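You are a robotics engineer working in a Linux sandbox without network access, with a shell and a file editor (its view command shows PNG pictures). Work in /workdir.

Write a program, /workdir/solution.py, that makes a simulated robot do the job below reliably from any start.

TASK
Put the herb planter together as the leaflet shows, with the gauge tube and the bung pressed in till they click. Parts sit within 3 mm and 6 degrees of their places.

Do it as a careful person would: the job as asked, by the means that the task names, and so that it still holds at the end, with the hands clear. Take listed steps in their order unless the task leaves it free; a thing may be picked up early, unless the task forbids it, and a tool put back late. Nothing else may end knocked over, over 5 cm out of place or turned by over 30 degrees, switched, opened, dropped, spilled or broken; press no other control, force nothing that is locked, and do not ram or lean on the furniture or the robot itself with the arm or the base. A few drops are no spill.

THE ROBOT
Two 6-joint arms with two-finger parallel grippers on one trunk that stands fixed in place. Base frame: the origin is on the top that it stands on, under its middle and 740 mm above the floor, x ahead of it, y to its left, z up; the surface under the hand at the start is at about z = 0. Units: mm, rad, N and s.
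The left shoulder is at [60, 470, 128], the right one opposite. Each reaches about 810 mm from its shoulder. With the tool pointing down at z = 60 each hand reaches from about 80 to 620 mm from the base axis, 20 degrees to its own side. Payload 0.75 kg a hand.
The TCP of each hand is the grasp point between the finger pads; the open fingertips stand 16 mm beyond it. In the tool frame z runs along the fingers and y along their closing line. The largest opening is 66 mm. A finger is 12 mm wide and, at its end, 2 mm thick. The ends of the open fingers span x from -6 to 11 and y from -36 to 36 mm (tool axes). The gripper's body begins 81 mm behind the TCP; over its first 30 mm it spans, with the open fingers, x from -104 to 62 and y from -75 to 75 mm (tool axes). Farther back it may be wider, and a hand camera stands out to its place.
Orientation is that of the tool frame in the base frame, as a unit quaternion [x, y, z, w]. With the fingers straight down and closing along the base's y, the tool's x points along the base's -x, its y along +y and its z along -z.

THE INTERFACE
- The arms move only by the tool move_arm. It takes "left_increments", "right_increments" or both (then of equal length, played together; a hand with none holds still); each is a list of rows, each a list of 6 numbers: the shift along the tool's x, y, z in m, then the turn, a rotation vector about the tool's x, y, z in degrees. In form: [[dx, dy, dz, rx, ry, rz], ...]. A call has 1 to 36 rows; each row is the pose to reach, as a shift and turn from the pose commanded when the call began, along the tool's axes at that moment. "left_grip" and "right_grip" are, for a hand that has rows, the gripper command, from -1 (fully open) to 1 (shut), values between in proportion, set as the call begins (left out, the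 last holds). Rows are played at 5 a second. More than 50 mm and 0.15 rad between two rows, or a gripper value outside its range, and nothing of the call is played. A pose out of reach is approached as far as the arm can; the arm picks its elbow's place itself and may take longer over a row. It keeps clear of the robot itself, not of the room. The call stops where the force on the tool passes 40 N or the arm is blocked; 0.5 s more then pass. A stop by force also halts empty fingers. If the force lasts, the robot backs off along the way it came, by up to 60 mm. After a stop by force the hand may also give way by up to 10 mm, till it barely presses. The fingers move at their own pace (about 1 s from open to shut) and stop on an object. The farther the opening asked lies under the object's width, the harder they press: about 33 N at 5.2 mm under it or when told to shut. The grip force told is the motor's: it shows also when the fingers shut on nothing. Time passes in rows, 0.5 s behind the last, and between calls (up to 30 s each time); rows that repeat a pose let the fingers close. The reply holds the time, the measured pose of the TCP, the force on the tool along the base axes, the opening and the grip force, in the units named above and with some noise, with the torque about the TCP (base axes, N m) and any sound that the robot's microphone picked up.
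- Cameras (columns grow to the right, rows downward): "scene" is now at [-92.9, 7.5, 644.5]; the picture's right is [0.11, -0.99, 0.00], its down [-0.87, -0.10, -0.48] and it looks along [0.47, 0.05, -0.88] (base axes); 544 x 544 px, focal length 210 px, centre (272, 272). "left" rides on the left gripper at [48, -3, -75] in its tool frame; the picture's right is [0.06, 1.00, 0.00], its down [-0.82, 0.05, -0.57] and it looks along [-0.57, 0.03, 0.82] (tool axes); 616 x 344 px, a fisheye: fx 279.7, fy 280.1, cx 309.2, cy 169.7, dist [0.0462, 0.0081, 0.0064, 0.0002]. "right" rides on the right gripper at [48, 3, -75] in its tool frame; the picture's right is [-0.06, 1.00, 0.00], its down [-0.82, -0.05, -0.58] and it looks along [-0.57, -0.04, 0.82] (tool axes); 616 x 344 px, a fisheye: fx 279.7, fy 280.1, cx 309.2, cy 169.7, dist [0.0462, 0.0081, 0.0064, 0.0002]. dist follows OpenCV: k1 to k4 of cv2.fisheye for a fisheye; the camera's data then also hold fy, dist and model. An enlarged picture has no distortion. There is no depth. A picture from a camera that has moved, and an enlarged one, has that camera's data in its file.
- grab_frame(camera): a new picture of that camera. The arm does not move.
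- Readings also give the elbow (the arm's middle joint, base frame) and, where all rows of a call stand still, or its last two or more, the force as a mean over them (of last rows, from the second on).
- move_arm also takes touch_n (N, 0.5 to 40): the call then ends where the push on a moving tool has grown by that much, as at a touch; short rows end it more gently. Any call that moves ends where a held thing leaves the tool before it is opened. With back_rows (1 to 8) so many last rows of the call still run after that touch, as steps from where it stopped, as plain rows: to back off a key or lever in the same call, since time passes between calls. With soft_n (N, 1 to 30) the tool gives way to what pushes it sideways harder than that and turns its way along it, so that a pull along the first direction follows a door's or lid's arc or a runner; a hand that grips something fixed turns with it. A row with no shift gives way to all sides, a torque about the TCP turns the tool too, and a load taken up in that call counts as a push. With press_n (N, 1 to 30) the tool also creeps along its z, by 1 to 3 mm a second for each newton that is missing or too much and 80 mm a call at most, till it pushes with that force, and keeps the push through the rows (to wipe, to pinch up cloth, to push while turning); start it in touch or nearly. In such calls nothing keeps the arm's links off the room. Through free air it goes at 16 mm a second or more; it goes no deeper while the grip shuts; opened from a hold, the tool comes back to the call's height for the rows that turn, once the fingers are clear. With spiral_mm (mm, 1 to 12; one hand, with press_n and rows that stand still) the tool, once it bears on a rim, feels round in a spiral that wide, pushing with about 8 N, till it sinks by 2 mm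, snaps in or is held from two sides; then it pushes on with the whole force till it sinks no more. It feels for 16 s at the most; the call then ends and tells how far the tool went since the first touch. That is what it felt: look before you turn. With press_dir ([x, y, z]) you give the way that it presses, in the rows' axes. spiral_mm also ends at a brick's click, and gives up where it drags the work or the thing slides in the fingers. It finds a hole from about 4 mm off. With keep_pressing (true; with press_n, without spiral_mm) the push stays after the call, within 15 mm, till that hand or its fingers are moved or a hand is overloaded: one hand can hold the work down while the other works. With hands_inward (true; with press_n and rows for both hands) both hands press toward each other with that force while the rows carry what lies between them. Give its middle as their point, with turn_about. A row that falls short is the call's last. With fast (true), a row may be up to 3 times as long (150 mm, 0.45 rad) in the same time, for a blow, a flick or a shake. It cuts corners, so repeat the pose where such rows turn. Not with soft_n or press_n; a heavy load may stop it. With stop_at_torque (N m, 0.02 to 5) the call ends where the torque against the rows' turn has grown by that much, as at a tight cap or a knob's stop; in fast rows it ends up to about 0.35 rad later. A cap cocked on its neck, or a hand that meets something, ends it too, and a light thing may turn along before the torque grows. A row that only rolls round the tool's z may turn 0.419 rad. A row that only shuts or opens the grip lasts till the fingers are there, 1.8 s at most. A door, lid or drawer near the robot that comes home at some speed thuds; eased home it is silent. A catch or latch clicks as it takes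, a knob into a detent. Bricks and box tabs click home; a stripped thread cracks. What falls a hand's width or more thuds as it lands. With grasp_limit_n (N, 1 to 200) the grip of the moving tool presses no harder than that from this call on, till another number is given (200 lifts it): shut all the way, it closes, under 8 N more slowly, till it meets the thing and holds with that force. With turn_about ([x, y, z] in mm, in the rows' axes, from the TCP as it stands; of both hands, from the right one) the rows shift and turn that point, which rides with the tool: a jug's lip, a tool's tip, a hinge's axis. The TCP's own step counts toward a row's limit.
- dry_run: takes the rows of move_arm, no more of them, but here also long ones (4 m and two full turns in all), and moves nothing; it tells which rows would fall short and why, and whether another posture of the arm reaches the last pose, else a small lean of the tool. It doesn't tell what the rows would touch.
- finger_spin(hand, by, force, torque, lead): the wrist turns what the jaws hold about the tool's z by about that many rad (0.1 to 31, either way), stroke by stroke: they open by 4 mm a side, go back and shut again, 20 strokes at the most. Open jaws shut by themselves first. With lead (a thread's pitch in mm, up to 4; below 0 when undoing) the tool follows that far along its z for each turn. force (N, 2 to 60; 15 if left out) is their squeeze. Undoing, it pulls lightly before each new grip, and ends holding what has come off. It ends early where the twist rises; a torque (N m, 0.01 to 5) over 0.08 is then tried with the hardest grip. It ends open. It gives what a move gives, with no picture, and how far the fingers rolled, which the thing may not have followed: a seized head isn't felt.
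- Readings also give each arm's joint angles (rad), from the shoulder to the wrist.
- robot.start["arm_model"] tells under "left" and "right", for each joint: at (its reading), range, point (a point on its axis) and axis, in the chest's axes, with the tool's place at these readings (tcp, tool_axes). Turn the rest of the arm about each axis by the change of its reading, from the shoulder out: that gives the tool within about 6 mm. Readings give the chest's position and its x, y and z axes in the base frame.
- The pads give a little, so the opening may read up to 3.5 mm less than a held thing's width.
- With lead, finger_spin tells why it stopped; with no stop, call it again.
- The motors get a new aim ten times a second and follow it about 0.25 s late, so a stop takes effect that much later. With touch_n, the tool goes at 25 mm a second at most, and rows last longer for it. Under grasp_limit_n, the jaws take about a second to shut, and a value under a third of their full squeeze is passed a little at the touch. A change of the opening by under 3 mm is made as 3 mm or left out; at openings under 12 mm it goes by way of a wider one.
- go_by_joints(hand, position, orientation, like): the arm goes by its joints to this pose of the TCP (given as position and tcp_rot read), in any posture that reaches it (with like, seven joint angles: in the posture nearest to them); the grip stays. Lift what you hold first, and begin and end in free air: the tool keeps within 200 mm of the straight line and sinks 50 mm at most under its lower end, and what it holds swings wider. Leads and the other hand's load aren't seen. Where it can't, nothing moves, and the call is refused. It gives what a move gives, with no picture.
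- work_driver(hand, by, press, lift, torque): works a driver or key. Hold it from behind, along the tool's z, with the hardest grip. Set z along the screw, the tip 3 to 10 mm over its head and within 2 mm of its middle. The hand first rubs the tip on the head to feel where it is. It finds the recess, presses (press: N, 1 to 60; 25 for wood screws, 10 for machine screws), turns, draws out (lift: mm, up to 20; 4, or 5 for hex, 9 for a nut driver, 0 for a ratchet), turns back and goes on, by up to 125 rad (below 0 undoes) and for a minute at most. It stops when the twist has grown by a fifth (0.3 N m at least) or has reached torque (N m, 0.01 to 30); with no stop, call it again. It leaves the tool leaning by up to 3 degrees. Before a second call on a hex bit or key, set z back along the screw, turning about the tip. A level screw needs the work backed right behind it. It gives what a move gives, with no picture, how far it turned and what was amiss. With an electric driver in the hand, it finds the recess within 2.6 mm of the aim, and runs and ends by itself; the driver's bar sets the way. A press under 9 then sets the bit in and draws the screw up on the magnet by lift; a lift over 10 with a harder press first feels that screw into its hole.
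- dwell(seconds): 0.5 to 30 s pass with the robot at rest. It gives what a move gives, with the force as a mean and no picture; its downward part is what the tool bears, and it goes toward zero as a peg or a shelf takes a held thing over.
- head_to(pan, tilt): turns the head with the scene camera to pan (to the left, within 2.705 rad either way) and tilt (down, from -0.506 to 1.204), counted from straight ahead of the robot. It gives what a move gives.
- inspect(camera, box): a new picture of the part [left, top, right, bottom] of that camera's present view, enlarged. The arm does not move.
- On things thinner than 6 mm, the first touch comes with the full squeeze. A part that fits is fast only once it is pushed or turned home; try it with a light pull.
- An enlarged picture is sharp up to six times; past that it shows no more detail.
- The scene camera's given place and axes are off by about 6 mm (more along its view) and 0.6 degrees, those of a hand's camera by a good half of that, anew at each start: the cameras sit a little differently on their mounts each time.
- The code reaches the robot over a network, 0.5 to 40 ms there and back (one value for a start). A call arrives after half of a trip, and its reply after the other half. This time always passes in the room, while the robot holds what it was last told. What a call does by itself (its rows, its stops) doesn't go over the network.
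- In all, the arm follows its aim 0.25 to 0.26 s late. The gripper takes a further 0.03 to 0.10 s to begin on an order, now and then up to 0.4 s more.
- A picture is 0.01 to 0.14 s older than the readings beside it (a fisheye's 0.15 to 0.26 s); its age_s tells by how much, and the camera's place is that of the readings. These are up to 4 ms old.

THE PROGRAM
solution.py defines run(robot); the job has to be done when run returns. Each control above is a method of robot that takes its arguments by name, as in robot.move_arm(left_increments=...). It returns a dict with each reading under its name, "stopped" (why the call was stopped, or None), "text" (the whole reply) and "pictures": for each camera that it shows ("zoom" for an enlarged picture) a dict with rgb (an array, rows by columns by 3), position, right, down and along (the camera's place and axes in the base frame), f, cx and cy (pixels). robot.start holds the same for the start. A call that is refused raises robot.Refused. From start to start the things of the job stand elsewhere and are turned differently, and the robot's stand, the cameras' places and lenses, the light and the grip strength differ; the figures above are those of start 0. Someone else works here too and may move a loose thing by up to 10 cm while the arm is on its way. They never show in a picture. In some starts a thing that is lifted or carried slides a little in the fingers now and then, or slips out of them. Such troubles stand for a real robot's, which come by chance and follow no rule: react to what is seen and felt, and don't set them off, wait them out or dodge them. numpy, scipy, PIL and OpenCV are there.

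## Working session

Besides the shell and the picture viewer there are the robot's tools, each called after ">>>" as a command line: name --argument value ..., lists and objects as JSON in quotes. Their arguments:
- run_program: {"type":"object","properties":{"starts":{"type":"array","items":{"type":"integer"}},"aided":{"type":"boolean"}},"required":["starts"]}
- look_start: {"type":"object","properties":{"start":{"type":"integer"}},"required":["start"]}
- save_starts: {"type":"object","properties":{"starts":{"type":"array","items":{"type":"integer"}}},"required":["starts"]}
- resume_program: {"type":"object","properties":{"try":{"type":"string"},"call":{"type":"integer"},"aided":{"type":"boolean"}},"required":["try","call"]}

Start 0 reads:
clock: 0.0
left_position: [326.2, 260.3, 273.6]
left_tcp_rot: [0.002, 1.0, 0.004, -0.006]
left_contact_force: [0.1, -0.6, 0.4]
left_torque: [0.06, 0.0, 0.02]
left_width: 65.9
left_grip_force: 0.0
left_joint angles: [0.667, -0.047, 0.0, 1.475, 0.002, 1.728, 0.661]
left_elbow: [95.0, 441.9, 430.9]
right_position: [286.4, -31.4, 223.9]
right_tcp_rot: [-0.003, 1.0, -0.007, -0.004]
right_contact_force: [-0.1, 0.6, 0.6]
right_torque: [0.02, 0.02, 0.02]
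right_width: 65.9
right_grip_force: 0.0
right_joint angles: [1.093, 0.539, 0.0, 0.801, 0.002, 1.819, 1.089]
right_elbow: [153.8, -288.0, 354.9]
chest position: [0.1, 0.2, 128.0]
chest axes: [[1.0, 0.0004, 0.0], [-0.0004, 1.0, 0.0], [0.0, 0.0, 1.0]]
head pan, tilt: [0.112, 1.075]
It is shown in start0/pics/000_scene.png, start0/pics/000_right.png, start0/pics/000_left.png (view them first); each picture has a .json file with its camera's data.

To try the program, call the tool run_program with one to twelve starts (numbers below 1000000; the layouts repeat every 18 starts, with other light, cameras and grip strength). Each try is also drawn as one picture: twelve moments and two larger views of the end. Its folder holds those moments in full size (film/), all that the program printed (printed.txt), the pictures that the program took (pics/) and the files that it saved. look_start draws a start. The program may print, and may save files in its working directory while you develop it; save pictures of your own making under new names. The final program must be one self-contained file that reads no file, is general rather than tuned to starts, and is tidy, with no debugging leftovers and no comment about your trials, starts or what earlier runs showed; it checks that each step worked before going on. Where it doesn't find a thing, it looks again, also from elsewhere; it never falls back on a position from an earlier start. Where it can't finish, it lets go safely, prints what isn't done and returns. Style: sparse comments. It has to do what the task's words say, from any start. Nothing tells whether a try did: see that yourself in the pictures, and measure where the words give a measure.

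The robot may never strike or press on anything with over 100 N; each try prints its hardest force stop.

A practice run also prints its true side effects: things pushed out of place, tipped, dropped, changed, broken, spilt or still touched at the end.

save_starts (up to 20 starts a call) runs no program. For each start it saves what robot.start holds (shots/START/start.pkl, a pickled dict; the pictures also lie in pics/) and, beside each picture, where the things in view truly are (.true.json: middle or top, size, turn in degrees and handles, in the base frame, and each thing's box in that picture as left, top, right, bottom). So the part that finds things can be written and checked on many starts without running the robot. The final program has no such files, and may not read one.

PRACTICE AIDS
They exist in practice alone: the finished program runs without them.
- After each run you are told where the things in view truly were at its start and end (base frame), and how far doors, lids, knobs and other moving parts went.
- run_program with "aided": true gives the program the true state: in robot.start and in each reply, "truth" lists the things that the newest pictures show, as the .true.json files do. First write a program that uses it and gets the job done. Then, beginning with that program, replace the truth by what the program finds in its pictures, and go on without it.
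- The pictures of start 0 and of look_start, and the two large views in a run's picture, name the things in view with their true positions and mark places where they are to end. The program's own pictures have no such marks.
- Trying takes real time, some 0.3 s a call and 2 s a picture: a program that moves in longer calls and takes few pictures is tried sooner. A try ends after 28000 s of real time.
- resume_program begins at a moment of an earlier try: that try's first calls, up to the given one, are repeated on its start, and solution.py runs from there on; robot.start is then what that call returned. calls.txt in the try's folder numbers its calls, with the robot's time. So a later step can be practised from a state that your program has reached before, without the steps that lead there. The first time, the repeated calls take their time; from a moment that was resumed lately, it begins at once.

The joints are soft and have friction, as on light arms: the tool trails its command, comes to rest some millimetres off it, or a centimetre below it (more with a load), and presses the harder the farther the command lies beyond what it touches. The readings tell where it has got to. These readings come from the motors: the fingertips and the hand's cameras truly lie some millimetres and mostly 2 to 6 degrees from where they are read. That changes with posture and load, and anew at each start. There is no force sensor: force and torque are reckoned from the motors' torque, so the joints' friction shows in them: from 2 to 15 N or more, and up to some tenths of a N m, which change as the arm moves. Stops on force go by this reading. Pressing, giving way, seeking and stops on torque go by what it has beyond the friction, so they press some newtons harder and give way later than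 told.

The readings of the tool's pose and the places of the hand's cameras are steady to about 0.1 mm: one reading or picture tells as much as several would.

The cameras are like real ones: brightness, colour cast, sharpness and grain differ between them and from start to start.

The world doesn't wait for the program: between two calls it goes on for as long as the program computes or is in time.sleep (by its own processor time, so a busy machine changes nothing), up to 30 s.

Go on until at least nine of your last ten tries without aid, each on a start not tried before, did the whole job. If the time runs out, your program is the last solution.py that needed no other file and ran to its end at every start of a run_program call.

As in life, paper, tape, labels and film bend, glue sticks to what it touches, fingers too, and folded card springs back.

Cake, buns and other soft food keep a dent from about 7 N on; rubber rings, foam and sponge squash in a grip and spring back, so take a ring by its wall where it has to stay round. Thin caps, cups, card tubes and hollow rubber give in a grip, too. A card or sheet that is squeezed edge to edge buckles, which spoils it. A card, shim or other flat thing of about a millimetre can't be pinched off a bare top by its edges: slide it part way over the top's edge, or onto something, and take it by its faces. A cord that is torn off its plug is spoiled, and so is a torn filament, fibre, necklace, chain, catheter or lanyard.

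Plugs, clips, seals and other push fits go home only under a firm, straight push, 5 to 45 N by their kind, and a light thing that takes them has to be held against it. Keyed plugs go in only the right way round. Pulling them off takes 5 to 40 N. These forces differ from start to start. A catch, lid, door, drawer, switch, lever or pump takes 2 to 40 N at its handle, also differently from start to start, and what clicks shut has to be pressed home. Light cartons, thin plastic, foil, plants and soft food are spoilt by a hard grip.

```bash
cd /workdir; ls -laR . | head -50; cat start0/pics/*.json; nproc; free -g; python3 -c "import cv2, numpy, scipy; print(cv2.__version__, numpy.__version__, scipy.__version__)"
```

```text
.:
total 16
drwxr-xr-x  4 agent agent 4096 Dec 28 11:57 .
drwxr-xr-x 22 root  root  4096 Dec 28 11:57 ..
drwxr-xr-x  2 agent agent 4096 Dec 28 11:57 pics
drwxr-xr-x  3 agent agent 4096 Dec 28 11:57 start0

./pics:
total 8
drwxr-xr-x 2 agent agent 4096 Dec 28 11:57 .
drwxr-xr-x 4 agent agent 4096 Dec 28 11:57 ..

./start0:
total 12
drwxr-xr-x 3 agent agent 4096 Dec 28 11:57 .
drwxr-xr-x 4 agent agent 4096 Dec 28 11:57 ..
drwxr-xr-x 2 agent agent 4096 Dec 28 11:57 pics

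./start0/pics:
total 1088
drwxr-xr-x 2 agent agent   4096 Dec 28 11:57 .
drwxr-xr-x 3 agent agent   4096 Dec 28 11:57 ..
-rw-r--r-- 1 agent agent    270 Jan  1  1970 000_left.json
-rw-r--r-- 1 agent agent 316760 Jan  1  1970 000_left.png
-rw-r--r-- 1 agent agent    270 Jan  1  1970 000_right.json
-rw-r--r-- 1 agent agent 335354 Jan  1  1970 000_right.png
-rw-r--r-- 1 agent agent    193 Jan  1  1970 000_scene.json
-rw-r--r-- 1 agent agent 435662 Jan  1  1970 000_scene.png
{"position": [278.7, 257.3, 349.8], "right": [-0.0571, 0.9984, 0.0069], "down": [0.8237, 0.0432, 0.5655], "along": [0.5642, 0.0379, -0.8247], "f": 279.7, "cx": 309.2, "cy": 169.7, "fy": 280.1, "dist": [0.0462, 0.0081, 0.0064, 0.0002], "model": "fisheye", "age_s": 0.191}{"position": [239.7, -28.9, 298.8], "right": [0.055, 0.9984, -0.016], "down": [0.8215, -0.0362, 0.5692], "along": [0.5676, -0.0444, -0.8221], "f": 279.7, "cx": 309.2, "cy": 169.7, "fy": 280.1, "dist": [0.0462, 0.0081, 0.0064, 0.0002], "model": "fisheye", "age_s": 0.177}{"position": [-92.9, 7.5, 644.5], "right": [0.1119, -0.9937, 0.0], "down": [-0.8744, -0.0985, -0.4751], "along": [0.4722, 0.0532, -0.8799], "f": 210.3, "cx": 272.0, "cy": 272.0, "age_s": 0.027}2
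               total        used        free      shared  buff/cache   available
Mem:               3           0           3           0           0           3
Swap:              0           0           0
4.12.0 2.3.5 1.16.1
```

View /workdir/start0/pics/000_scene.png

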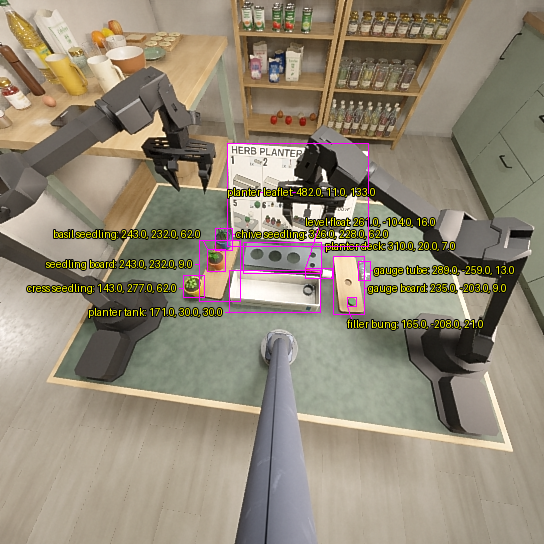

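View /workdir/start0/pics/000_right.png

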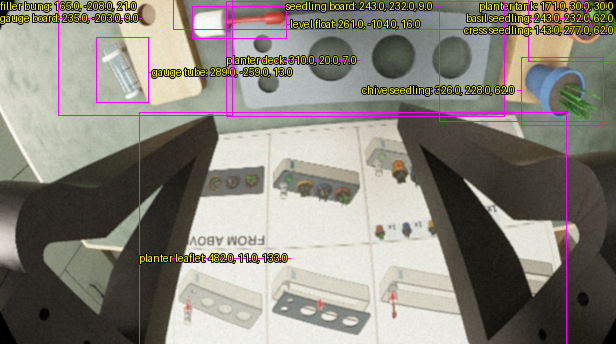

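View /workdir/start0/pics/000_left.png

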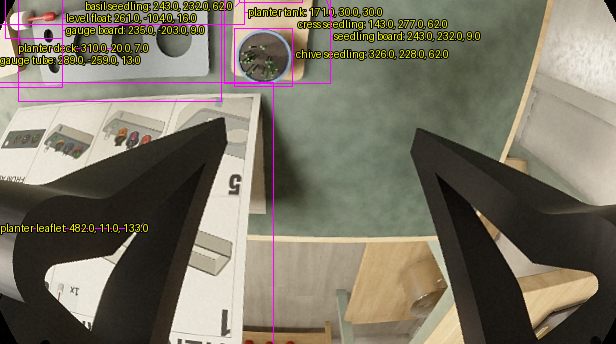

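>>> save_starts --starts '[0,1,2,3,4,5,6,7,8,9,10,11,12,13,14,15,16,17]'

```text
shots/0: start.pkl, pics/000_scene.true.json, pics/000_right.true.json, pics/000_left.true.json
shots/1: start.pkl, pics/000_scene.true.json, pics/000_right.true.json, pics/000_left.true.json
shots/2: start.pkl, pics/000_scene.true.json, pics/000_right.true.json, pics/000_left.true.json
shots/3: start.pkl, pics/000_scene.true.json, pics/000_right.true.json, pics/000_left.true.json
shots/4: start.pkl, pics/000_scene.true.json, pics/000_right.true.json, pics/000_left.true.json
shots/5: start.pkl, pics/000_scene.true.json, pics/000_right.true.json, pics/000_left.true.json
shots/6: start.pkl, pics/000_scene.true.json, pics/000_right.true.json, pics/000_left.true.json
shots/7: start.pkl, pics/000_scene.true.json, pics/000_right.true.json, pics/000_left.true.json
shots/8: start.pkl, pics/000_scene.true.json, pics/000_right.true.json, pics/000_left.true.json
shots/9: start.pkl, pics/000_scene.true.json, pics/000_right.true.json, pics/000_left.true.json
shots/10: start.pkl, pics/000_scene.true.json, pics/000_right.true.json, pics/000_left.true.json
shots/11: start.pkl, pics/000_scene.true.json, pics/000_right.true.json, pics/000_left.true.json
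shots/12: start.pkl, pics/000_scene.true.json, pics/000_right.true.json, pics/000_left.true.json
shots/13: start.pkl, pics/000_scene.true.json, pics/000_right.true.json, pics/000_left.true.json
shots/14: start.pkl, pics/000_scene.true.json, pics/000_right.true.json, pics/000_left.true.json
shots/15: start.pkl, pics/000_scene.true.json, pics/000_right.true.json, pics/000_left.true.json
shots/16: start.pkl, pics/000_scene.true.json, pics/000_right.true.json, pics/000_left.true.json
shots/17: start.pkl, pics/000_scene.true.json, pics/000_right.true.json, pics/000_left.true.json
```

>>> look_start --start 1

```text
clock: 0.0
left_position: [348.9, 345.4, 308.3]
left_tcp_rot: [0.0, 1.0, 0.003, -0.005]
left_contact_force: [-0.1, -0.2, -0.3]
left_torque: [-0.03, -0.02, 0.04]
left_width: 66.1
left_grip_force: 0.0
left_joint angles: [0.407, -0.108, 0.0, 1.424, 0.0, 1.838, 0.405]
left_elbow: [85.1, 459.1, 433.0]
right_position: [289.0, -5.3, 223.6]
right_tcp_rot: [-0.002, 1.0, -0.008, -0.004]
right_contact_force: [1.7, 4.0, 1.8]
right_torque: [-0.06, 0.06, 0.02]
right_width: 66.1
right_grip_force: 0.1
right_joint angles: [1.114, 0.716, 0.0, 0.489, 0.002, 1.957, 1.108]
right_elbow: [167.1, -253.0, 316.0]
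chest position: [-0.0, 0.1, 128.1]
chest axes: [[1.0, 0.0, 0.0], [0.0, 1.0, 0.0], [0.0, 0.0, 1.0]]
head pan, tilt: [0.134, 1.021]
pictures: runs/002_start1/pics/000_scene.png, runs/002_start1/pics/000_right.png, runs/002_start1/pics/000_left.png
```

```bash
cd /workdir; ls -R runs shots/0; cat shots/0/pics/000_scene.true.json; python3 -c "
import pickle
d=pickle.load(open('shots/0/start.pkl','rb'))
for k,v in d.items():
    if k=='pictures':
        for c,p in v.items(): print(c,{a:(b.shape if hasattr(b,'shape') else b) for a,b in p.items()})
    else: print(k,':',v)
"
```

```text
runs:
002_start1

runs/002_start1:
pics

runs/002_start1/pics:
000_left.json
000_left.png
000_right.json
000_right.png
000_scene.json
000_scene.png

shots/0:
pics
start.pkl

shots/0/pics:
000_left.json
000_left.png
000_left.true.json
000_right.json
000_right.png
000_right.true.json
000_scene.json
000_scene.png
000_scene.true.json
{"time_s": 0.0, "things": [{"name": "planter tank", "centre": [171.0, 30.0, 30.0], "size": [270.0, 95.0, 60.0], "yaw": -89.0, "tilt": 0, "foot_top_z": [0.0, 60.0], "box": [229, 270, 320, 312]}, {"name": "planter deck", "centre": [310.0, 20.0, 7.0], "size": [270.0, 95.0, 13.0], "yaw": -90.0, "tilt": 0, "foot_top_z": [0.0, 13.0], "box": [243, 242, 321, 273]}, {"name": "basil seedling", "centre": [243.0, 232.0, 62.0], "size": [54.0, 54.0, 88.0], "yaw": -93.0, "tilt": 0, "foot_top_z": [18.0, 106.0], "box": [207, 249, 225, 271]}, {"name": "chive seedling", "centre": [326.0, 228.0, 62.0], "size": [54.0, 54.0, 88.0], "yaw": -93.0, "tilt": 0, "foot_top_z": [18.0, 106.0], "box": [215, 228, 232, 250]}, {"name": "cress seedling", "centre": [143.0, 277.0, 62.0], "size": [54.0, 54.0, 88.0], "yaw": 106.0, "tilt": 0, "foot_top_z": [18.0, 106.0], "box": [183, 275, 204, 297]}, {"name":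 "level float", "centre": [261.0, -104.0, 16.0], "size": [25.0, 25.0, 89.0], "yaw": -8.0, "tilt": 85, "foot_top_z": [-5.0, 38.0], "box": [305, 268, 332, 278]}, {"name": "gauge tube", "centre": [289.0, -259.0, 13.0], "size": [29.0, 29.0, 65.0], "yaw": -74.0, "tilt": 92, "foot_top_z": [-8.0, 33.0], "box": [358, 261, 370, 280]}, {"name": "filler bung", "centre": [165.0, -208.0, 21.0], "size": [25.0, 25.0, 23.0], "yaw": -85.0, "tilt": 0, "foot_top_z": [9.0, 32.0], "box": [347, 297, 356, 306]}, {"name": "planter leaflet", "centre": [482.0, 11.0, 133.0], "size": [420.0, 193.0, 265.0], "yaw": -88.0, "tilt": 0, "foot_top_z": [0.0, 265.0], "box": [227, 143, 368, 246]}, {"name": "gauge board", "centre": [235.0, -203.0, 9.0], "size": [75.0, 200.0, 18.0], "yaw": -85.0, "tilt": 0, "foot_top_z": [0.0, 18.0], "box": [333, 256, 364, 314]}, {"name": "seedling board", "centre": [243.0, 232.0, 9.0], "size": [85.0, 230.0, 18.0], "yaw": -93.0, "tilt": 0, "foot_top_z": [0.0, 18.0], "box": [199, 240, 240, 301]}]}stopped : None
text : clock: 0.0
left_position: [326.2, 260.3, 273.6]
left_tcp_rot: [0.002, 1.0, 0.004, -0.006]
left_contact_force: [0.1, -0.6, 0.4]
left_torque: [0.06, 0.0, 0.02]
left_width: 65.9
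left_grip_force: 0.0
left_joint angles: [0.667, -0.047, 0.0, 1.475, 0.002, 1.728, 0.661]
left_elbow: [95.0, 441.9, 430.9]
right_position: [286.4, -31.4, 223.9]
right_tcp_rot: [-0.003, 1.0, -0.007, -0.004]
right_contact_force: [-0.1, 0.6, 0.6]
right_torque: [0.02, 0.02, 0.02]
right_width: 65.9
right_grip_force: 0.0
right_joint angles: [1.093, 0.539, 0.0, 0.801, 0.002, 1.819, 1.089]
right_elbow: [153.8, -288.0, 354.9]
chest position: [0.1, 0.2, 128.0]
chest axes: [[1.0, 0.0004, 0.0], [-0.0004, 1.0, 0.0], [0.0, 0.0, 1.0]]
head pan, tilt: [0.112, 1.075]
clock : 0.0
left_position : [326.2, 260.3, 273.6]
left_tcp_rot : [0.002, 1.0, 0.004, -0.006]
left_contact_force : [0.1, -0.6, 0.4]
left_torque : [0.06, 0.0, 0.02]
left_width : 65.9
left_grip_force : 0.0
left_joint angles : [0.667, -0.047, 0.0, 1.475, 0.002, 1.728, 0.661]
left_elbow : [95.0, 441.9, 430.9]
right_position : [286.4, -31.4, 223.9]
right_tcp_rot : [-0.003, 1.0, -0.007, -0.004]
right_contact_force : [-0.1, 0.6, 0.6]
right_torque : [0.02, 0.02, 0.02]
right_width : 65.9
right_grip_force : 0.0
right_joint angles : [1.093, 0.539, 0.0, 0.801, 0.002, 1.819, 1.089]
right_elbow : [153.8, -288.0, 354.9]
chest position : [0.1, 0.2, 128.0]
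chest axes : [[1.0, 0.0004, 0.0], [-0.0004, 1.0, 0.0], [0.0, 0.0, 1.0]]
head pan, tilt : [0.112, 1.075]
scene {'position': (3,), 'right': (3,), 'down': (3,), 'along': (3,), 'f': 210.3, 'cx': 272.0, 'cy': 272.0, 'age_s': 0.027, 'rgb': (544, 544, 3)}
right {'position': (3,), 'right': (3,), 'down': (3,), 'along': (3,), 'f': 279.7, 'cx': 309.2, 'cy': 169.7, 'fy': 280.1, 'dist': (4,), 'model': 'fisheye', 'age_s': 0.177, 'rgb': (344, 616, 3)}
left {'position': (3,), 'right': (3,), 'down': (3,), 'along': (3,), 'f': 279.7, 'cx': 309.2, 'cy': 169.7, 'fy': 280.1, 'dist': (4,), 'model': 'fisheye', 'age_s': 0.191, 'rgb': (344, 616, 3)}
arm_model : {'left': {'at': [0.66602, -0.04765, 0.0, 1.47533, 0.00262, 1.72875, 0.66235], 'range': [[-3.05433, 3.05433], [-1.81514, 1.22173], [0.0, 0.0], [0.03491, 3.10669], [-3.05433, 3.05433], [-1.8326, 2.19911], [-3.05433, 3.05433]], 'point': [[60.0, 470.0, -48.0], [60.0, 470.0, 0.0], [60.0, 470.0, 0.0], [95.5, 442.1, 302.5], [251.2, 319.8, 331.0], [329.0, 258.6, 345.3], [327.6, 259.4, 240.6]], 'axis': [[0.0, 0.0, -1.0], [0.6179, 0.7863, 0.0], [0.0, 0.0, 0.0], [0.6179, 0.7863, 0.0], [-0.7782, 0.6116, -0.1425], [0.6182, 0.786, -0.0025], [0.0133, -0.0072, 0.9999]], 'slides': [False, False, False, False, False, False, False], 'tcp': [326.4, 260.0, 145.6], 'tool_axes': [[-0.9999, 0.0033, 0.0125], [0.0034, 1.0, 0.0072], [-0.0125, 0.0072, -0.9999]]}, 'right': {'at': [1.09327, 0.53843, 0.0, 0.80111, 0.00175, 1.81933, 1.08874], 'range': [[-3.05433, 3.05433], [-1.81514, 1.22173], [0.0, 0.0], [0.03491, 3.10669], [-3.05433, 3.05433], [-1.8326, 2.19911], [-3.05433, 3.05433]], 'point': [[60.0, -470.0, -48.0], [60.0, -470.0, 0.0], [60.0, -470.0, 0.0], [154.2, -288.0, 227.0], [243.6, -115.0, 272.9], [288.4, -28.6, 295.8], [287.4, -30.1, 191.1]], 'axis': [[0.0, 0.0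, 1.0], [-0.8882, 0.4595, 0.0], [0.0, 0.0, 0.0], [-0.8882, 0.4595, 0.0], [0.4473, 0.8645, 0.2292], [-0.8883, 0.4592, 0.0017], [-0.0095, -0.0146, -0.9998]], 'slides': [False, False, False, False, False, False, False], 'tcp': [286.6, -31.5, 96.1], 'tool_axes': [[-1.0, -0.0042, 0.0087], [-0.0043, 0.9999, -0.0146], [-0.0087, -0.0146, -0.9999]]}}
```

View /workdir/runs/002_start1/pics/000_scene.png

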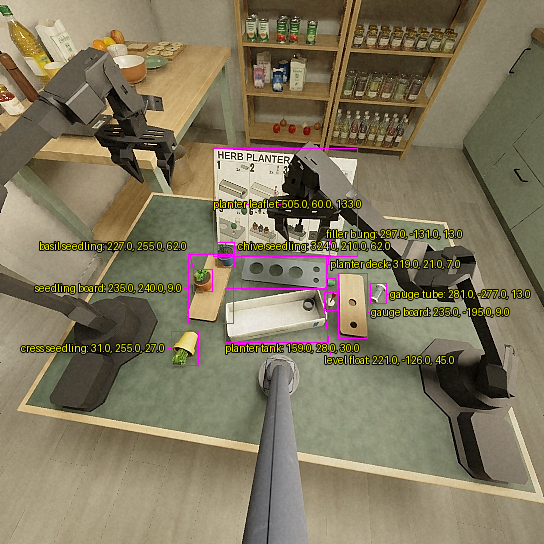

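```bash
cd /workdir; python3 -c "
import json,pickle
names={}
for s in range(18):
    t=json.load(open(f'shots/{s}/pics/000_scene.true.json'))
    d=pickle.load(open(f'shots/{s}/start.pkl','rb'))
    for th in t['things']:
        names.setdefault(th['name'],[]).append((s,th))
    print(s,d['left_position'],d['right_position'],d['head pan, tilt'], d['pictures']['scene']['f'],d['pictures']['left']['f'], d['pictures']['scene']['position'])
for n,l in names.items():
    print(n)
    for s,th in l: print('  ',s,th['centre'],th['size'],th['yaw'],th['tilt'],th['foot_top_z'], {k:v for k,v in th.items() if k not in ('name','centre','size','yaw','tilt','foot_top_z','box')})
"
```

```text
0 [326.2, 260.3, 273.6] [286.4, -31.4, 223.9] [0.112, 1.075] 210.3 279.7 [-92.9   7.5 644.5]
1 [348.9, 345.4, 308.3] [289.0, -5.3, 223.6] [0.134, 1.021] 228.8 279.7 [-89.2   9.5 648.3]
2 [357.5, 214.5, 225.0] [328.3, -128.6, 268.0] [0.117, 1.1] 227.9 279.7 [-94.7   7.7 642.9]
3 [317.8, 271.6, 298.6] [395.3, -469.9, 203.1] [-0.019, 1.051] 262.9 279.7 [-90.7  -1.3 646.2]
4 [296.4, 365.7, 342.6] [395.8, -469.8, 203.4] [0.384, 1.201] 216.1 279.7 [-106.2   21.7  636.7]
5 [308.7, 172.5, 275.9] [272.1, -95.1, 276.3] [0.002, 0.997] 270.4 279.7 [-8.7e+01  1.0e-01  6.5e+02]
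6 [288.3, 12.9, 223.9] [309.0, -282.0, 340.5] [0.054, 1.201] 220.6 279.7 [-102.1    3.1  636.7]
7 [312.3, 165.3, 276.0] [342.9, -84.2, 224.1] [-0.017, 1.201] 219.6 279.7 [-102.    -1.   636.7]
8 [329.6, 125.4, 252.6] [271.7, -98.5, 278.1] [-0.047, 1.084] 219.5 279.7 [-93.2  -3.1 643.9]
9 [323.2, 141.2, 270.9] [338.8, -95.9, 224.3] [0.031, 0.929] 218.0 279.7 [-82.6   2.4 655.2]
10 [366.6, 453.8, 251.7] [395.5, -470.9, 203.2] [0.272, 0.986] 255.7 279.7 [-88.9  19.8 650.8]
11 [331.4, 254.2, 247.0] [288.1, -19.4, 257.0] [0.093, 1.093] 254.8 279.7 [-93.9   6.1 643.4]
12 [406.4, 314.4, 225.6] [287.9, -23.2, 223.6] [0.262, 0.906] 245.9 279.7 [-83.8  20.5 657. ]
13 [309.6, 171.0, 287.5] [335.3, -109.8, 224.2] [0.089, 1.082] 208.5 279.7 [-93.2   5.9 644.1]
14 [327.2, 131.2, 225.2] [339.4, -97.2, 224.3] [0.11, 0.913] 272.5 279.7 [-82.1   8.5 656.5]
15 [312.9, 163.4, 225.5] [349.9, -49.7, 223.6] [0.024, 1.084] 281.1 279.7 [-93.    1.6 644. ]
16 [379.0, 316.3, 225.6] [289.1, -5.7, 223.4] [-0.01, 1.178] 221.3 279.7 [-100.2   -0.7  638. ]
17 [310.1, 168.6, 267.2] [342.4, -85.3, 225.0] [0.183, 0.89] 222.9 279.7 [-81.6  14.5 658.3]
planter tank
   0 [171.0, 30.0, 30.0] [270.0, 95.0, 60.0] -89.0 0 [0.0, 60.0] {}
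   1 [159.0, 28.0, 30.0] [270.0, 95.0, 60.0] -71.0 0 [0.0, 60.0] {}
   2 [193.0, -22.0, 30.0] [270.0, 95.0, 60.0] -72.0 0 [0.0, 60.0] {}
   3 [128.0, 5.0, 30.0] [270.0, 95.0, 60.0] 83.0 0 [0.0, 60.0] {}
   4 [113.0, 70.0, 30.0] [270.0, 95.0, 60.0] -89.0 0 [0.0, 60.0] {}
   5 [203.0, -17.0, 30.0] [270.0, 95.0, 60.0] -82.0 0 [0.0, 60.0] {}
   6 [130.0, -84.0, 30.0] [270.0, 95.0, 60.0] -93.0 0 [0.0, 60.0] {}
   7 [225.0, -13.0, 30.0] [270.0, 95.0, 60.0] -87.0 0 [0.0, 60.0] {}
   8 [227.0, -32.0, 30.0] [270.0, 95.0, 60.0] -92.0 0 [0.0, 60.0] {}
   9 [217.0, -29.0, 30.0] [270.0, 95.0, 60.0] -89.0 0 [0.0, 60.0] {}
   10 [166.0, 79.0, 30.0] [270.0, 95.0, 60.0] -89.0 0 [0.0, 60.0] {}
   11 [162.0, 20.0, 30.0] [270.0, 95.0, 60.0] -79.0 0 [0.0, 60.0] {}
   12 [277.0, 19.0, 30.0] [270.0, 95.0, 60.0] -90.0 0 [0.0, 60.0] {}
   13 [194.0, -15.0, 30.0] [270.0, 95.0, 60.0] -84.0 0 [0.0, 60.0] {}
   14 [210.0, -43.0, 30.0] [270.0, 95.0, 60.0] -88.0 0 [0.0, 60.0] {}
   15 [148.0, -9.0, 30.0] [270.0, 95.0, 60.0] -97.0 0 [0.0, 60.0] {}
   16 [166.0, 15.0, 30.0] [270.0, 95.0, 60.0] -93.0 0 [0.0, 60.0] {}
   17 [232.0, 16.0, 30.0] [270.0, 95.0, 60.0] -112.0 0 [0.0, 60.0] {}
planter deck
   0 [310.0, 20.0, 7.0] [270.0, 95.0, 13.0] -90.0 0 [0.0, 13.0] {}
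   1 [319.0, 21.0, 7.0] [270.0, 95.0, 13.0] -89.0 0 [0.0, 13.0] {}
   2 [360.0, -30.0, 7.0] [270.0, 95.0, 13.0] -90.0 0 [0.0, 13.0] {}
   3 [260.0, 20.0, 7.0] [270.0, 95.0, 13.0] -90.0 0 [0.0, 13.0] {}
   4 [260.0, 70.0, 7.0] [270.0, 95.0, 13.0] -90.0 0 [0.0, 13.0] {}
   5 [346.0, -39.0, 7.0] [270.0, 95.0, 13.0] -84.0 0 [0.0, 13.0] {}
   6 [257.0, -74.0, 7.0] [270.0, 95.0, 13.0] -88.0 0 [0.0, 13.0] {}
   7 [350.0, -30.0, 7.0] [270.0, 95.0, 13.0] -88.0 0 [0.0, 13.0] {}
   8 [376.0, -32.0, 7.0] [270.0, 95.0, 13.0] -95.0 0 [0.0, 13.0] {}
   9 [377.0, -31.0, 7.0] [270.0, 95.0, 13.0] -89.0 0 [0.0, 13.0] {}
   10 [291.0, 83.0, 7.0] [270.0, 95.0, 13.0] -89.0 0 [0.0, 13.0] {}
   11 [324.0, 13.0, 7.0] [270.0, 95.0, 13.0] -89.0 0 [0.0, 13.0] {}
   12 [391.0, 22.0, 7.0] [270.0, 95.0, 13.0] -91.0 0 [0.0, 13.0] {}
   13 [355.0, -42.0, 7.0] [270.0, 95.0, 13.0] 94.0 0 [0.0, 13.0] {}
   14 [368.0, -32.0, 7.0] [270.0, 95.0, 13.0] -98.0 0 [0.0, 13.0] {}
   15 [302.0, -6.0, 7.0] [270.0, 95.0, 13.0] -90.0 0 [0.0, 13.0] {}
   16 [316.0, 28.0, 7.0] [270.0, 95.0, 13.0] -89.0 0 [0.0, 13.0] {}
   17 [404.0, 21.0, 7.0] [270.0, 95.0, 13.0] -90.0 0 [0.0, 13.0] {}
basil seedling
   0 [243.0, 232.0, 62.0] [54.0, 54.0, 88.0] -93.0 0 [18.0, 106.0] {}
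   1 [227.0, 255.0, 62.0] [54.0, 54.0, 88.0] -15.0 0 [18.0, 106.0] {}
   2 [241.0, 300.0, 27.0] [54.0, 54.0, 88.0] -22.0 77 [-16.0, 71.0] {}
   3 [190.0, 204.0, 62.0] [54.0, 54.0, 88.0] 25.0 0 [18.0, 106.0] {}
   4 [177.0, 325.0, 62.0] [54.0, 54.0, 88.0] 14.0 0 [18.0, 106.0] {}
   5 [317.0, 180.0, 62.0] [54.0, 54.0, 88.0] -46.0 0 [18.0, 106.0] {}
   6 [149.0, 103.0, 62.0] [54.0, 54.0, 88.0] 110.0 0 [18.0, 106.0] {}
   7 [285.0, 190.0, 62.0] [54.0, 54.0, 88.0] -90.0 0 [18.0, 106.0] {}
   8 [280.0, 180.0, 62.0] [54.0, 54.0, 88.0] 93.0 0 [18.0, 106.0] {}
   9 [321.0, 156.0, 62.0] [54.0, 54.0, 88.0] -20.0 0 [18.0, 106.0] {}
   10 [336.0, 384.0, 27.0] [54.0, 54.0, 88.0] -19.0 77 [-19.0, 74.0] {}
   11 [263.0, 279.0, 62.0] [54.0, 54.0, 88.0] 20.0 0 [18.0, 106.0] {}
   12 [268.0, 382.0, 27.0] [54.0, 54.0, 88.0] -179.0 77 [-9.0, 63.0] {}
   13 [285.0, 190.0, 62.0] [54.0, 54.0, 88.0] -90.0 0 [18.0, 106.0] {}
   14 [270.0, 156.0, 62.0] [54.0, 54.0, 88.0] -179.0 0 [18.0, 106.0] {}
   15 [235.0, 190.0, 62.0] [54.0, 54.0, 88.0] -90.0 0 [18.0, 106.0] {}
   16 [237.0, 246.0, 62.0] [54.0, 54.0, 88.0] 11.0 0 [18.0, 106.0] {}
   17 [343.0, 255.0, 62.0] [54.0, 54.0, 88.0] -141.0 0 [18.0, 106.0] {}
chive seedling
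   0 [326.0, 228.0, 62.0] [54.0, 54.0, 88.0] -93.0 0 [18.0, 106.0] {}
   1 [324.0, 210.0, 62.0] [54.0, 54.0, 88.0] 85.0 0 [18.0, 106.0] {}
   2 [343.0, 155.0, 62.0] [54.0, 54.0, 88.0] -163.0 0 [18.0, 106.0] {}
   3 [278.0, 261.0, 62.0] [54.0, 54.0, 88.0] -104.0 0 [18.0, 106.0] {}
   4 [262.0, 157.0, 32.0] [54.0, 54.0, 88.0] -179.0 93 [3.0, 61.0] {}
   5 [395.0, 211.0, 62.0] [54.0, 54.0, 88.0] 90.0 0 [18.0, 106.0] {}
   6 [268.0, 140.0, 62.0] [54.0, 54.0, 88.0] -90.0 0 [18.0, 106.0] {}
   7 [353.0, 282.0, 27.0] [54.0, 54.0, 88.0] 0.0 78 [-18.0, 72.0] {}
   8 [422.0, 299.0, 27.0] [54.0, 54.0, 88.0] -52.0 90 [-10.0, 64.0] {}
   9 [407.0, 312.0, 27.0] [54.0, 54.0, 88.0] 71.0 77 [-9.0, 64.0] {}
   10 [407.0, 203.0, 27.0] [54.0, 54.0, 88.0] 111.0 77 [-16.0, 70.0] {}
   11 [325.0, 110.0, 33.0] [54.0, 54.0, 88.0] 163.0 92 [0.0, 67.0] {}
   12 [405.0, 211.0, 62.0] [54.0, 54.0, 88.0] 26.0 0 [18.0, 106.0] {}
   13 [363.0, 169.0, 62.0] [54.0, 54.0, 88.0] 93.0 0 [18.0, 106.0] {}
   14 [373.0, 165.0, 62.0] [54.0, 54.0, 88.0] -100.0 0 [18.0, 106.0] {}
   15 [331.0, 277.0, 27.0] [54.0, 54.0, 88.0] 162.0 77 [-19.0, 73.0] {}
   16 [347.0, 248.0, 62.0] [54.0, 54.0, 88.0] 91.0 0 [18.0, 106.0] {}
   17 [445.0, 258.0, 62.0] [54.0, 54.0, 88.0] 97.0 0 [18.0, 106.0] {}
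cress seedling
   0 [143.0, 277.0, 62.0] [54.0, 54.0, 88.0] 106.0 0 [18.0, 106.0] {}
   1 [31.0, 255.0, 27.0] [54.0, 54.0, 88.0] -103.0 77 [-19.0, 74.0] {}
   2 [209.0, 187.0, 62.0] [54.0, 54.0, 88.0] -92.0 0 [18.0, 106.0] {}
   3 [102.0, 240.0, 62.0] [54.0, 54.0, 88.0] -90.0 0 [18.0, 106.0] {}
   4 [286.0, 331.0, 62.0] [54.0, 54.0, 88.0] -118.0 0 [18.0, 106.0] {}
   5 [236.0, 224.0, 62.0] [54.0, 54.0, 88.0] 93.0 0 [18.0, 106.0] {}
   6 [94.0, 231.0, 27.0] [54.0, 54.0, 88.0] -41.0 77 [-15.0, 70.0] {}
   7 [173.0, 214.0, 62.0] [54.0, 54.0, 88.0] 76.0 0 [18.0, 106.0] {}
   8 [191.0, 177.0, 62.0] [54.0, 54.0, 88.0] 24.0 0 [18.0, 106.0] {}
   9 [226.0, 171.0, 62.0] [54.0, 54.0, 88.0] 53.0 0 [18.0, 106.0] {}
   10 [152.0, 290.0, 62.0] [54.0, 54.0, 88.0] -90.0 0 [18.0, 106.0] {}
   11 [145.0, 261.0, 62.0] [54.0, 54.0, 88.0] -54.0 0 [18.0, 106.0] {}
   12 [165.0, 172.0, 27.0] [54.0, 54.0, 88.0] -61.0 77 [-19.0, 74.0] {}
   13 [189.0, 174.0, 62.0] [54.0, 54.0, 88.0] -107.0 0 [18.0, 106.0] {}
   14 [195.0, 222.0, 62.0] [54.0, 54.0, 88.0] 82.0 0 [18.0, 106.0] {}
   15 [135.0, 228.0, 62.0] [54.0, 54.0, 88.0] -45.0 0 [18.0, 106.0] {}
   16 [144.0, 252.0, 62.0] [54.0, 54.0, 88.0] -128.0 0 [18.0, 106.0] {}
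   17 [240.0, 248.0, 62.0] [54.0, 54.0, 88.0] 125.0 0 [18.0, 106.0] {}
level float
   0 [261.0, -104.0, 16.0] [25.0, 25.0, 89.0] -8.0 85 [-5.0, 38.0] {}
   1 [221.0, -126.0, 45.0] [25.0, 25.0, 89.0] -36.0 0 [0.0, 89.0] {}
   2 [459.0, -254.0, 12.0] [25.0, 25.0, 89.0] 92.0 90 [-5.0, 30.0] {}
   3 [194.0, -302.0, 12.0] [25.0, 25.0, 89.0] -179.0 90 [-5.0, 30.0] {}
   4 [305.0, -137.0, 45.0] [25.0, 25.0, 89.0] -16.0 0 [0.0, 89.0] {}
   5 [380.0, -244.0, 63.0] [25.0, 25.0, 89.0] -69.0 0 [18.0, 107.0] {}
   6 [265.0, -201.0, 16.0] [25.0, 25.0, 89.0] -138.0 85 [-3.0, 35.0] {}
   7 [340.0, -208.0, 63.0] [25.0, 25.0, 89.0] -61.0 0 [18.0, 107.0] {}
   8 [135.0, -225.0, 12.0] [25.0, 25.0, 89.0] 86.0 90 [-2.0, 27.0] {}
   9 [363.0, -157.0, 16.0] [25.0, 25.0, 89.0] 3.0 85 [-3.0, 35.0] {}
   10 [161.0, -86.0, 45.0] [25.0, 25.0, 89.0] 55.0 0 [0.0, 89.0] {}
   11 [236.0, -229.0, 63.0] [25.0, 25.0, 89.0] 86.0 0 [18.0, 107.0] {}
   12 [403.0, -100.0, 17.0] [25.0, 25.0, 89.0] -3.0 84 [-3.0, 37.0] {}
   13 [311.0, -260.0, 63.0] [25.0, 25.0, 89.0] 154.0 0 [18.0, 107.0] {}
   14 [375.0, -218.0, 63.0] [25.0, 25.0, 89.0] -141.0 0 [18.0, 107.0] {}
   15 [315.0, -219.0, 63.0] [25.0, 25.0, 89.0] 54.0 0 [18.0, 107.0] {}
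   16 [351.0, -184.0, 45.0] [25.0, 25.0, 89.0] 127.0 0 [0.0, 89.0] {}
   17 [429.0, -191.0, 63.0] [25.0, 25.0, 89.0] -137.0 0 [18.0, 107.0] {}
gauge tube
   0 [289.0, -259.0, 13.0] [29.0, 29.0, 65.0] -74.0 92 [-8.0, 33.0] {}
   1 [281.0, -277.0, 13.0] [29.0, 29.0, 65.0] -118.0 92 [-8.0, 33.0] {}
   2 [285.0, -245.0, 43.0] [29.0, 29.0, 65.0] -90.0 0 [10.0, 75.0] {}
   3 [198.0, -191.0, 43.0] [29.0, 29.0, 65.0] -91.0 0 [10.0, 75.0] {}
   4 [214.0, -87.0, 13.0] [29.0, 29.0, 65.0] -111.0 92 [-8.0, 33.0] {}
   5 [224.0, -191.0, 13.0] [29.0, 29.0, 65.0] -84.0 92 [-8.0, 33.0] {}
   6 [185.0, -295.0, 43.0] [29.0, 29.0, 65.0] -90.0 0 [10.0, 75.0] {}
   7 [285.0, -245.0, 43.0] [29.0, 29.0, 65.0] -90.0 0 [10.0, 75.0] {}
   8 [303.0, -249.0, 43.0] [29.0, 29.0, 65.0] -91.0 0 [10.0, 75.0] {}
   9 [198.0, -180.0, 13.0] [29.0, 29.0, 65.0] 91.0 92 [-8.0, 33.0] {}
   10 [235.0, -145.0, 43.0] [29.0, 29.0, 65.0] -90.0 0 [10.0, 75.0] {}
   11 [185.0, -262.0, 13.0] [29.0, 29.0, 65.0] -89.0 92 [-8.0, 33.0] {}
   12 [274.0, -131.0, 13.0] [29.0, 29.0, 65.0] 85.0 92 [-8.0, 33.0] {}
   13 [359.0, -192.0, 13.0] [29.0, 29.0, 65.0] -99.0 92 [-8.0, 33.0] {}
   14 [287.0, -240.0, 43.0] [29.0, 29.0, 65.0] -92.0 0 [10.0, 75.0] {}
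   15 [235.0, -245.0, 43.0] [29.0, 29.0, 65.0] -90.0 0 [10.0, 75.0] {}
   16 [235.0, -195.0, 43.0] [29.0, 29.0, 65.0] -90.0 0 [10.0, 75.0] {}
   17 [415.0, -267.0, 13.0] [29.0, 29.0, 65.0] -116.0 92 [-8.0, 33.0] {}
filler bung
   0 [165.0, -208.0, 21.0] [25.0, 25.0, 23.0] -85.0 0 [9.0, 32.0] {}
   1 [297.0, -131.0, 13.0] [25.0, 25.0, 23.0] -3.0 90 [-5.0, 30.0] {}
   2 [319.0, -180.0, 12.0] [25.0, 25.0, 23.0] 175.0 90 [-2.0, 27.0] {}
   3 [128.0, -190.0, 21.0] [25.0, 25.0, 23.0] -91.0 0 [9.0, 32.0] {}
   4 [224.0, -195.0, 12.0] [25.0, 25.0, 23.0] 105.0 0 [0.0, 23.0] {}
   5 [172.0, -243.0, 12.0] [25.0, 25.0, 23.0] 91.0 0 [0.0, 23.0] {}
   6 [59.0, -306.0, 13.0] [25.0, 25.0, 23.0] 94.0 90 [-4.0, 29.0] {}
   7 [248.0, -309.0, 12.0] [25.0, 25.0, 23.0] -180.0 90 [-2.0, 27.0] {}
   8 [395.0, -186.0, 12.0] [25.0, 25.0, 23.0] 177.0 90 [-2.0, 27.0] {}
   9 [215.0, -245.0, 21.0] [25.0, 25.0, 23.0] -90.0 0 [9.0, 32.0] {}
   10 [108.0, -161.0, 12.0] [25.0, 25.0, 23.0] 92.0 90 [-2.0, 27.0] {}
   11 [165.0, -195.0, 21.0] [25.0, 25.0, 23.0] -90.0 0 [9.0, 32.0] {}
   12 [268.0, -196.0, 21.0] [25.0, 25.0, 23.0] -90.0 0 [9.0, 32.0] {}
   13 [265.0, -181.0, 12.0] [25.0, 25.0, 23.0] -4.0 90 [-2.0, 27.0] {}
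   14 [218.0, -237.0, 21.0] [25.0, 25.0, 23.0] -92.0 0 [9.0, 32.0] {}
   15 [219.0, -298.0, 12.0] [25.0, 25.0, 23.0] -114.0 0 [0.0, 23.0] {}
   16 [165.0, -195.0, 21.0] [25.0, 25.0, 23.0] -90.0 0 [9.0, 32.0] {}
   17 [224.0, -218.0, 13.0] [25.0, 25.0, 23.0] 126.0 90 [-3.0, 28.0] {}
planter leaflet
   0 [482.0, 11.0, 133.0] [420.0, 193.0, 265.0] -88.0 0 [0.0, 265.0] {}
   1 [505.0, 60.0, 133.0] [420.0, 193.0, 265.0] -89.0 0 [0.0, 265.0] {}
   2 [558.0, 32.0, 133.0] [420.0, 193.0, 265.0] -93.0 0 [0.0, 265.0] {}
   3 [443.0, 65.0, 133.0] [420.0, 193.0, 265.0] -86.0 0 [0.0, 265.0] {}
   4 [460.0, 94.0, 133.0] [420.0, 193.0, 265.0] -85.0 0 [0.0, 265.0] {}
   5 [569.0, -40.0, 133.0] [420.0, 193.0, 265.0] -92.0 0 [0.0, 265.0] {}
   6 [434.0, -67.0, 133.0] [420.0, 193.0, 265.0] -87.0 0 [0.0, 265.0] {}
   7 [541.0, -141.0, 133.0] [420.0, 193.0, 265.0] -93.0 0 [0.0, 265.0] {}
   8 [556.0, -33.0, 133.0] [420.0, 193.0, 265.0] -93.0 0 [0.0, 265.0] {}
   9 [562.0, 48.0, 133.0] [420.0, 193.0, 265.0] -89.0 0 [0.0, 265.0] {}
   11 [492.0, 31.0, 133.0] [420.0, 193.0, 265.0] -89.0 0 [0.0, 265.0] {}
   12 [604.0, 49.0, 133.0] [420.0, 193.0, 265.0] -94.0 0 [0.0, 265.0] {}
   13 [536.0, -29.0, 133.0] [420.0, 193.0, 265.0] -86.0 0 [0.0, 265.0] {}
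   14 [550.0, -132.0, 133.0] [420.0, 193.0, 265.0] -89.0 0 [0.0, 265.0] {}
   15 [487.0, -23.0, 133.0] [420.0, 193.0, 265.0] -85.0 0 [0.0, 265.0] {}
   16 [496.0, -30.0, 133.0] [420.0, 193.0, 265.0] -95.0 0 [0.0, 265.0] {}
   17 [595.0, -63.0, 133.0] [420.0, 193.0, 265.0] -95.0 0 [0.0, 265.0] {}
gauge board
   0 [235.0, -203.0, 9.0] [75.0, 200.0, 18.0] -85.0 0 [0.0, 18.0] {}
   1 [235.0, -195.0, 9.0] [75.0, 200.0, 18.0] -90.0 0 [0.0, 18.0] {}
   2 [285.0, -245.0, 9.0] [75.0, 200.0, 18.0] -90.0 0 [0.0, 18.0] {}
   3 [198.0, -191.0, 9.0] [75.0, 200.0, 18.0] -91.0 0 [0.0, 18.0] {}
   4 [185.0, -145.0, 9.0] [75.0, 200.0, 18.0] -90.0 0 [0.0, 18.0] {}
   5 [295.0, -238.0, 9.0] [75.0, 200.0, 18.0] -86.0 0 [0.0, 18.0] {}
   6 [185.0, -295.0, 9.0] [75.0, 200.0, 18.0] -90.0 0 [0.0, 18.0] {}
   7 [285.0, -245.0, 9.0] [75.0, 200.0, 18.0] -90.0 0 [0.0, 18.0] {}
   8 [303.0, -249.0, 9.0] [75.0, 200.0, 18.0] -91.0 0 [0.0, 18.0] {}
   9 [285.0, -245.0, 9.0] [75.0, 200.0, 18.0] -90.0 0 [0.0, 18.0] {}
   10 [235.0, -145.0, 9.0] [75.0, 200.0, 18.0] -90.0 0 [0.0, 18.0] {}
   11 [235.0, -195.0, 9.0] [75.0, 200.0, 18.0] -90.0 0 [0.0, 18.0] {}
   12 [338.0, -196.0, 9.0] [75.0, 200.0, 18.0] -90.0 0 [0.0, 18.0] {}
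   13 [285.0, -245.0, 9.0] [75.0, 200.0, 18.0] -90.0 0 [0.0, 18.0] {}
   14 [287.0, -240.0, 9.0] [75.0, 200.0, 18.0] -92.0 0 [0.0, 18.0] {}
   15 [235.0, -245.0, 9.0] [75.0, 200.0, 18.0] -90.0 0 [0.0, 18.0] {}
   16 [235.0, -195.0, 9.0] [75.0, 200.0, 18.0] -90.0 0 [0.0, 18.0] {}
   17 [358.0, -198.0, 9.0] [75.0, 200.0, 18.0] -97.0 0 [0.0, 18.0] {}
seedling board
   0 [243.0, 232.0, 9.0] [85.0, 230.0, 18.0] -93.0 0 [0.0, 18.0] {}
   1 [235.0, 240.0, 9.0] [85.0, 230.0, 18.0] -90.0 0 [0.0, 18.0] {}
   2 [292.0, 185.0, 9.0] [85.0, 230.0, 18.0] -92.0 0 [0.0, 18.0] {}
   3 [185.0, 240.0, 9.0] [85.0, 230.0, 18.0] -90.0 0 [0.0, 18.0] {}
   4 [185.0, 290.0, 9.0] [85.0, 230.0, 18.0] -90.0 0 [0.0, 18.0] {}
   5 [285.0, 190.0, 9.0] [85.0, 230.0, 18.0] -90.0 0 [0.0, 18.0] {}
   6 [185.0, 140.0, 9.0] [85.0, 230.0, 18.0] -90.0 0 [0.0, 18.0] {}
   7 [285.0, 190.0, 9.0] [85.0, 230.0, 18.0] -90.0 0 [0.0, 18.0] {}
   8 [304.0, 189.0, 9.0] [85.0, 230.0, 18.0] -84.0 0 [0.0, 18.0] {}
   9 [283.0, 190.0, 9.0] [85.0, 230.0, 18.0] -102.0 0 [0.0, 18.0] {}
   10 [235.0, 290.0, 9.0] [85.0, 230.0, 18.0] -90.0 0 [0.0, 18.0] {}
   11 [235.0, 240.0, 9.0] [85.0, 230.0, 18.0] -90.0 0 [0.0, 18.0] {}
   12 [335.0, 240.0, 9.0] [85.0, 230.0, 18.0] -90.0 0 [0.0, 18.0] {}
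   13 [285.0, 190.0, 9.0] [85.0, 230.0, 18.0] -90.0 0 [0.0, 18.0] {}
   14 [284.0, 192.0, 9.0] [85.0, 230.0, 18.0] -89.0 0 [0.0, 18.0] {}
   15 [235.0, 190.0, 9.0] [85.0, 230.0, 18.0] -90.0 0 [0.0, 18.0] {}
   16 [242.0, 228.0, 9.0] [85.0, 230.0, 18.0] -91.0 0 [0.0, 18.0] {}
   17 [336.0, 224.0, 9.0] [85.0, 230.0, 18.0] -93.0 0 [0.0, 18.0] {}
```

```bash
cd /workdir; cat > solution.py <<'EOF'
import numpy as np
def run(robot):
    print([a for a in dir(robot) if not a.startswith('_')])
    r = robot.move_arm(right_increments=[[0, -0.04*(i+1), -0.008*(i+1), 0,0,0] for i in range(8)])
    print(r['text'])
    print(r.keys(), r['pictures'].keys())
    r = robot.inspect(camera='scene', box=[215,130,385,260]); print(r['text'])
    r = robot.inspect(camera='scene', box=[225,140,305,220])
    r = robot.inspect(camera='scene', box=[295,140,375,220])
    r = robot.inspect(camera='scene', box=[225,180,305,260])
    r = robot.inspect(camera='scene', box=[295,180,375,260])
    r = robot.inspect(camera='scene', box=[225,230,335,320])
    r = robot.inspect(camera='scene', box=[295,240,385,330])
    r = robot.inspect(camera='scene', box=[170,220,260,310])
    print({k:v for k,v in r['pictures']['zoom'].items() if k!='rgb'}, r['pictures']['zoom']['rgb'].shape)
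EOF
```

```text
(no output)
```

>>> run_program --starts '[0]' --aided true

```text
start 0: the program ran to its end; ended at 2 s after 9 calls; force stops 0; side effects: none; picture: runs/003_start0/film.png
truly, at the start (base frame, mm): planter tank middle [171.0, 30.0, 30.0], turned -89.0 degrees; planter deck middle [310.0, 20.0, 7.0], turned -90.0 degrees; basil seedling middle [243.0, 232.0, 62.0], turned -93.0 degrees; chive seedling middle [326.0, 228.0, 62.0], turned -93.0 degrees; cress seedling middle [143.0, 277.0, 62.0], turned 106.0 degrees; level float middle [261.0, -104.0, 16.0], turned -8.0 degrees; gauge tube middle [289.0, -259.0, 13.0], turned -74.0 degrees; filler bung middle [165.0, -208.0, 21.0], turned -85.0 degrees; planter leaflet middle [482.0, 11.0, 133.0], turned -88.0 degrees; gauge board middle [235.0, -203.0, 9.0], turned -85.0 degrees; seedling board middle [243.0, 232.0, 9.0], turned -93.0 degrees
truly, at the end (base frame, mm): planter tank middle [171.0, 30.0, 30.0], turned -89.0 degrees; planter deck middle [310.0, 20.0, 7.0], turned -90.0 degrees; basil seedling middle [243.0, 232.0, 62.0], turned -93.0 degrees; chive seedling middle [326.0, 228.0, 62.0], turned -93.0 degrees; cress seedling middle [143.0, 277.0, 62.0], turned 106.0 degrees; level float middle [261.0, -104.0, 16.0], turned -8.0 degrees; gauge tube middle [289.0, -259.0, 13.0], turned -74.0 degrees; filler bung middle [165.0, -208.0, 21.0], turned -85.0 degrees; seedling board middle [243.0, 232.0, 9.0], turned -93.0 degrees; gauge board middle [235.0, -203.0, 9.0], turned -85.0 degrees; planter leaflet middle [482.0, 11.0, 133.0], turned -88.0 degrees
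['Refused', 'start']
clock: 2.1
left_position: [326.2, 260.2, 273.6]
left_tcp_rot: [0.002, 1.0, 0.004, -0.007]
left_contact_force: [-1.3, 1.4, -1.6]
left_torque: [-0.12, -0.15, -0.02]
left_width: 65.9
left_grip_force: 0.1
left_joint angles: [0.667, -0.047, 0.0, 1.475, 0.003, 1.73, 0.661]
left_elbow: [96.1, 442.0, 431.0]
right_position: [290.4, -349.5, 291.4]
right_tcp_rot: [-0.001, 1.0, -0.002, -0.006]
right_contact_force: [6.3, 3.0, 3.1]
right_torque: [0.1, -0.2, -0.02]
right_width: 65.9
right_grip_force: 0.1
right_joint angles: [0.478, -0.3, 0.0, 1.672, 0.003, 1.782, 0.476]
right_elbow: [32.0, -485.1, 432.0]
right joints allow a turn about the tool's z of: [2.443, -3.491]
chest position: [0.1, 0.2, 128.0]
chest axes: [[1.0, 0.0, 0.0], [0.0, 1.0, 0.0], [0.0, 0.0, 1.0]]
head pan, tilt: [0.112, 1.075]
dict_keys(['stopped', 'text', 'clock', 'left_position', 'left_tcp_rot', 'left_contact_force', 'left_torque', 'left_width', 'left_grip_force', 'left_joint angles', 'left_elbow', 'right_position', 'right_tcp_rot', 'right_contact_force', 'right_torque', 'right_width', 'right_grip_force', 'right_joint angles', 'right_elbow', "right joints allow a turn about the tool's z of", 'chest position', 'chest axes', 'head pan, tilt', 'truth', 'pictures']) dict_keys([])
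3.20 times; it has an f, cx and cy of its own
{'position': array([-92.9,   7.5, 644.5]), 'right': array([ 0.1115, -0.9938,  0.    ]), 'down': array([-0.8744, -0.0981, -0.4751]), 'along': array([ 0.4722,  0.053 , -0.8799]), 'f': 1271.4, 'cx': 616.5, 'cy': 314.3, 'age_s': 0.04} (544, 544, 3)
```

```bash
cd /workdir; ls -R runs/003_start0; cat runs/003_start0/calls.txt
```

```text
runs/003_start0:
calls.txt
film
film.png
pics
printed.txt
solution.py

runs/003_start0/film:
00_0s.png
01_0s.png
02_0s.png
03_0s.png
04_0s.png
05_0s.png
06_2s.png
07_2s.png
08_2s.png
09_2s.png
10_2s.png
11_2s.png

runs/003_start0/pics:
000_left.json
000_left.png
000_right.json
000_right.png
000_scene.json
000_scene.png
002_zoom.json
002_zoom.png
003_zoom.json
003_zoom.png
004_zoom.json
004_zoom.png
005_zoom.json
005_zoom.png
006_zoom.json
006_zoom.png
007_zoom.json
007_zoom.png
008_zoom.json
008_zoom.png
009_zoom.json
009_zoom.png
1 2.1 s move_arm
2 2.1 s inspect
3 2.2 s inspect
4 2.2 s inspect
5 2.2 s inspect
6 2.2 s inspect
7 2.2 s inspect
8 2.2 s inspect
9 2.3 s inspect
```

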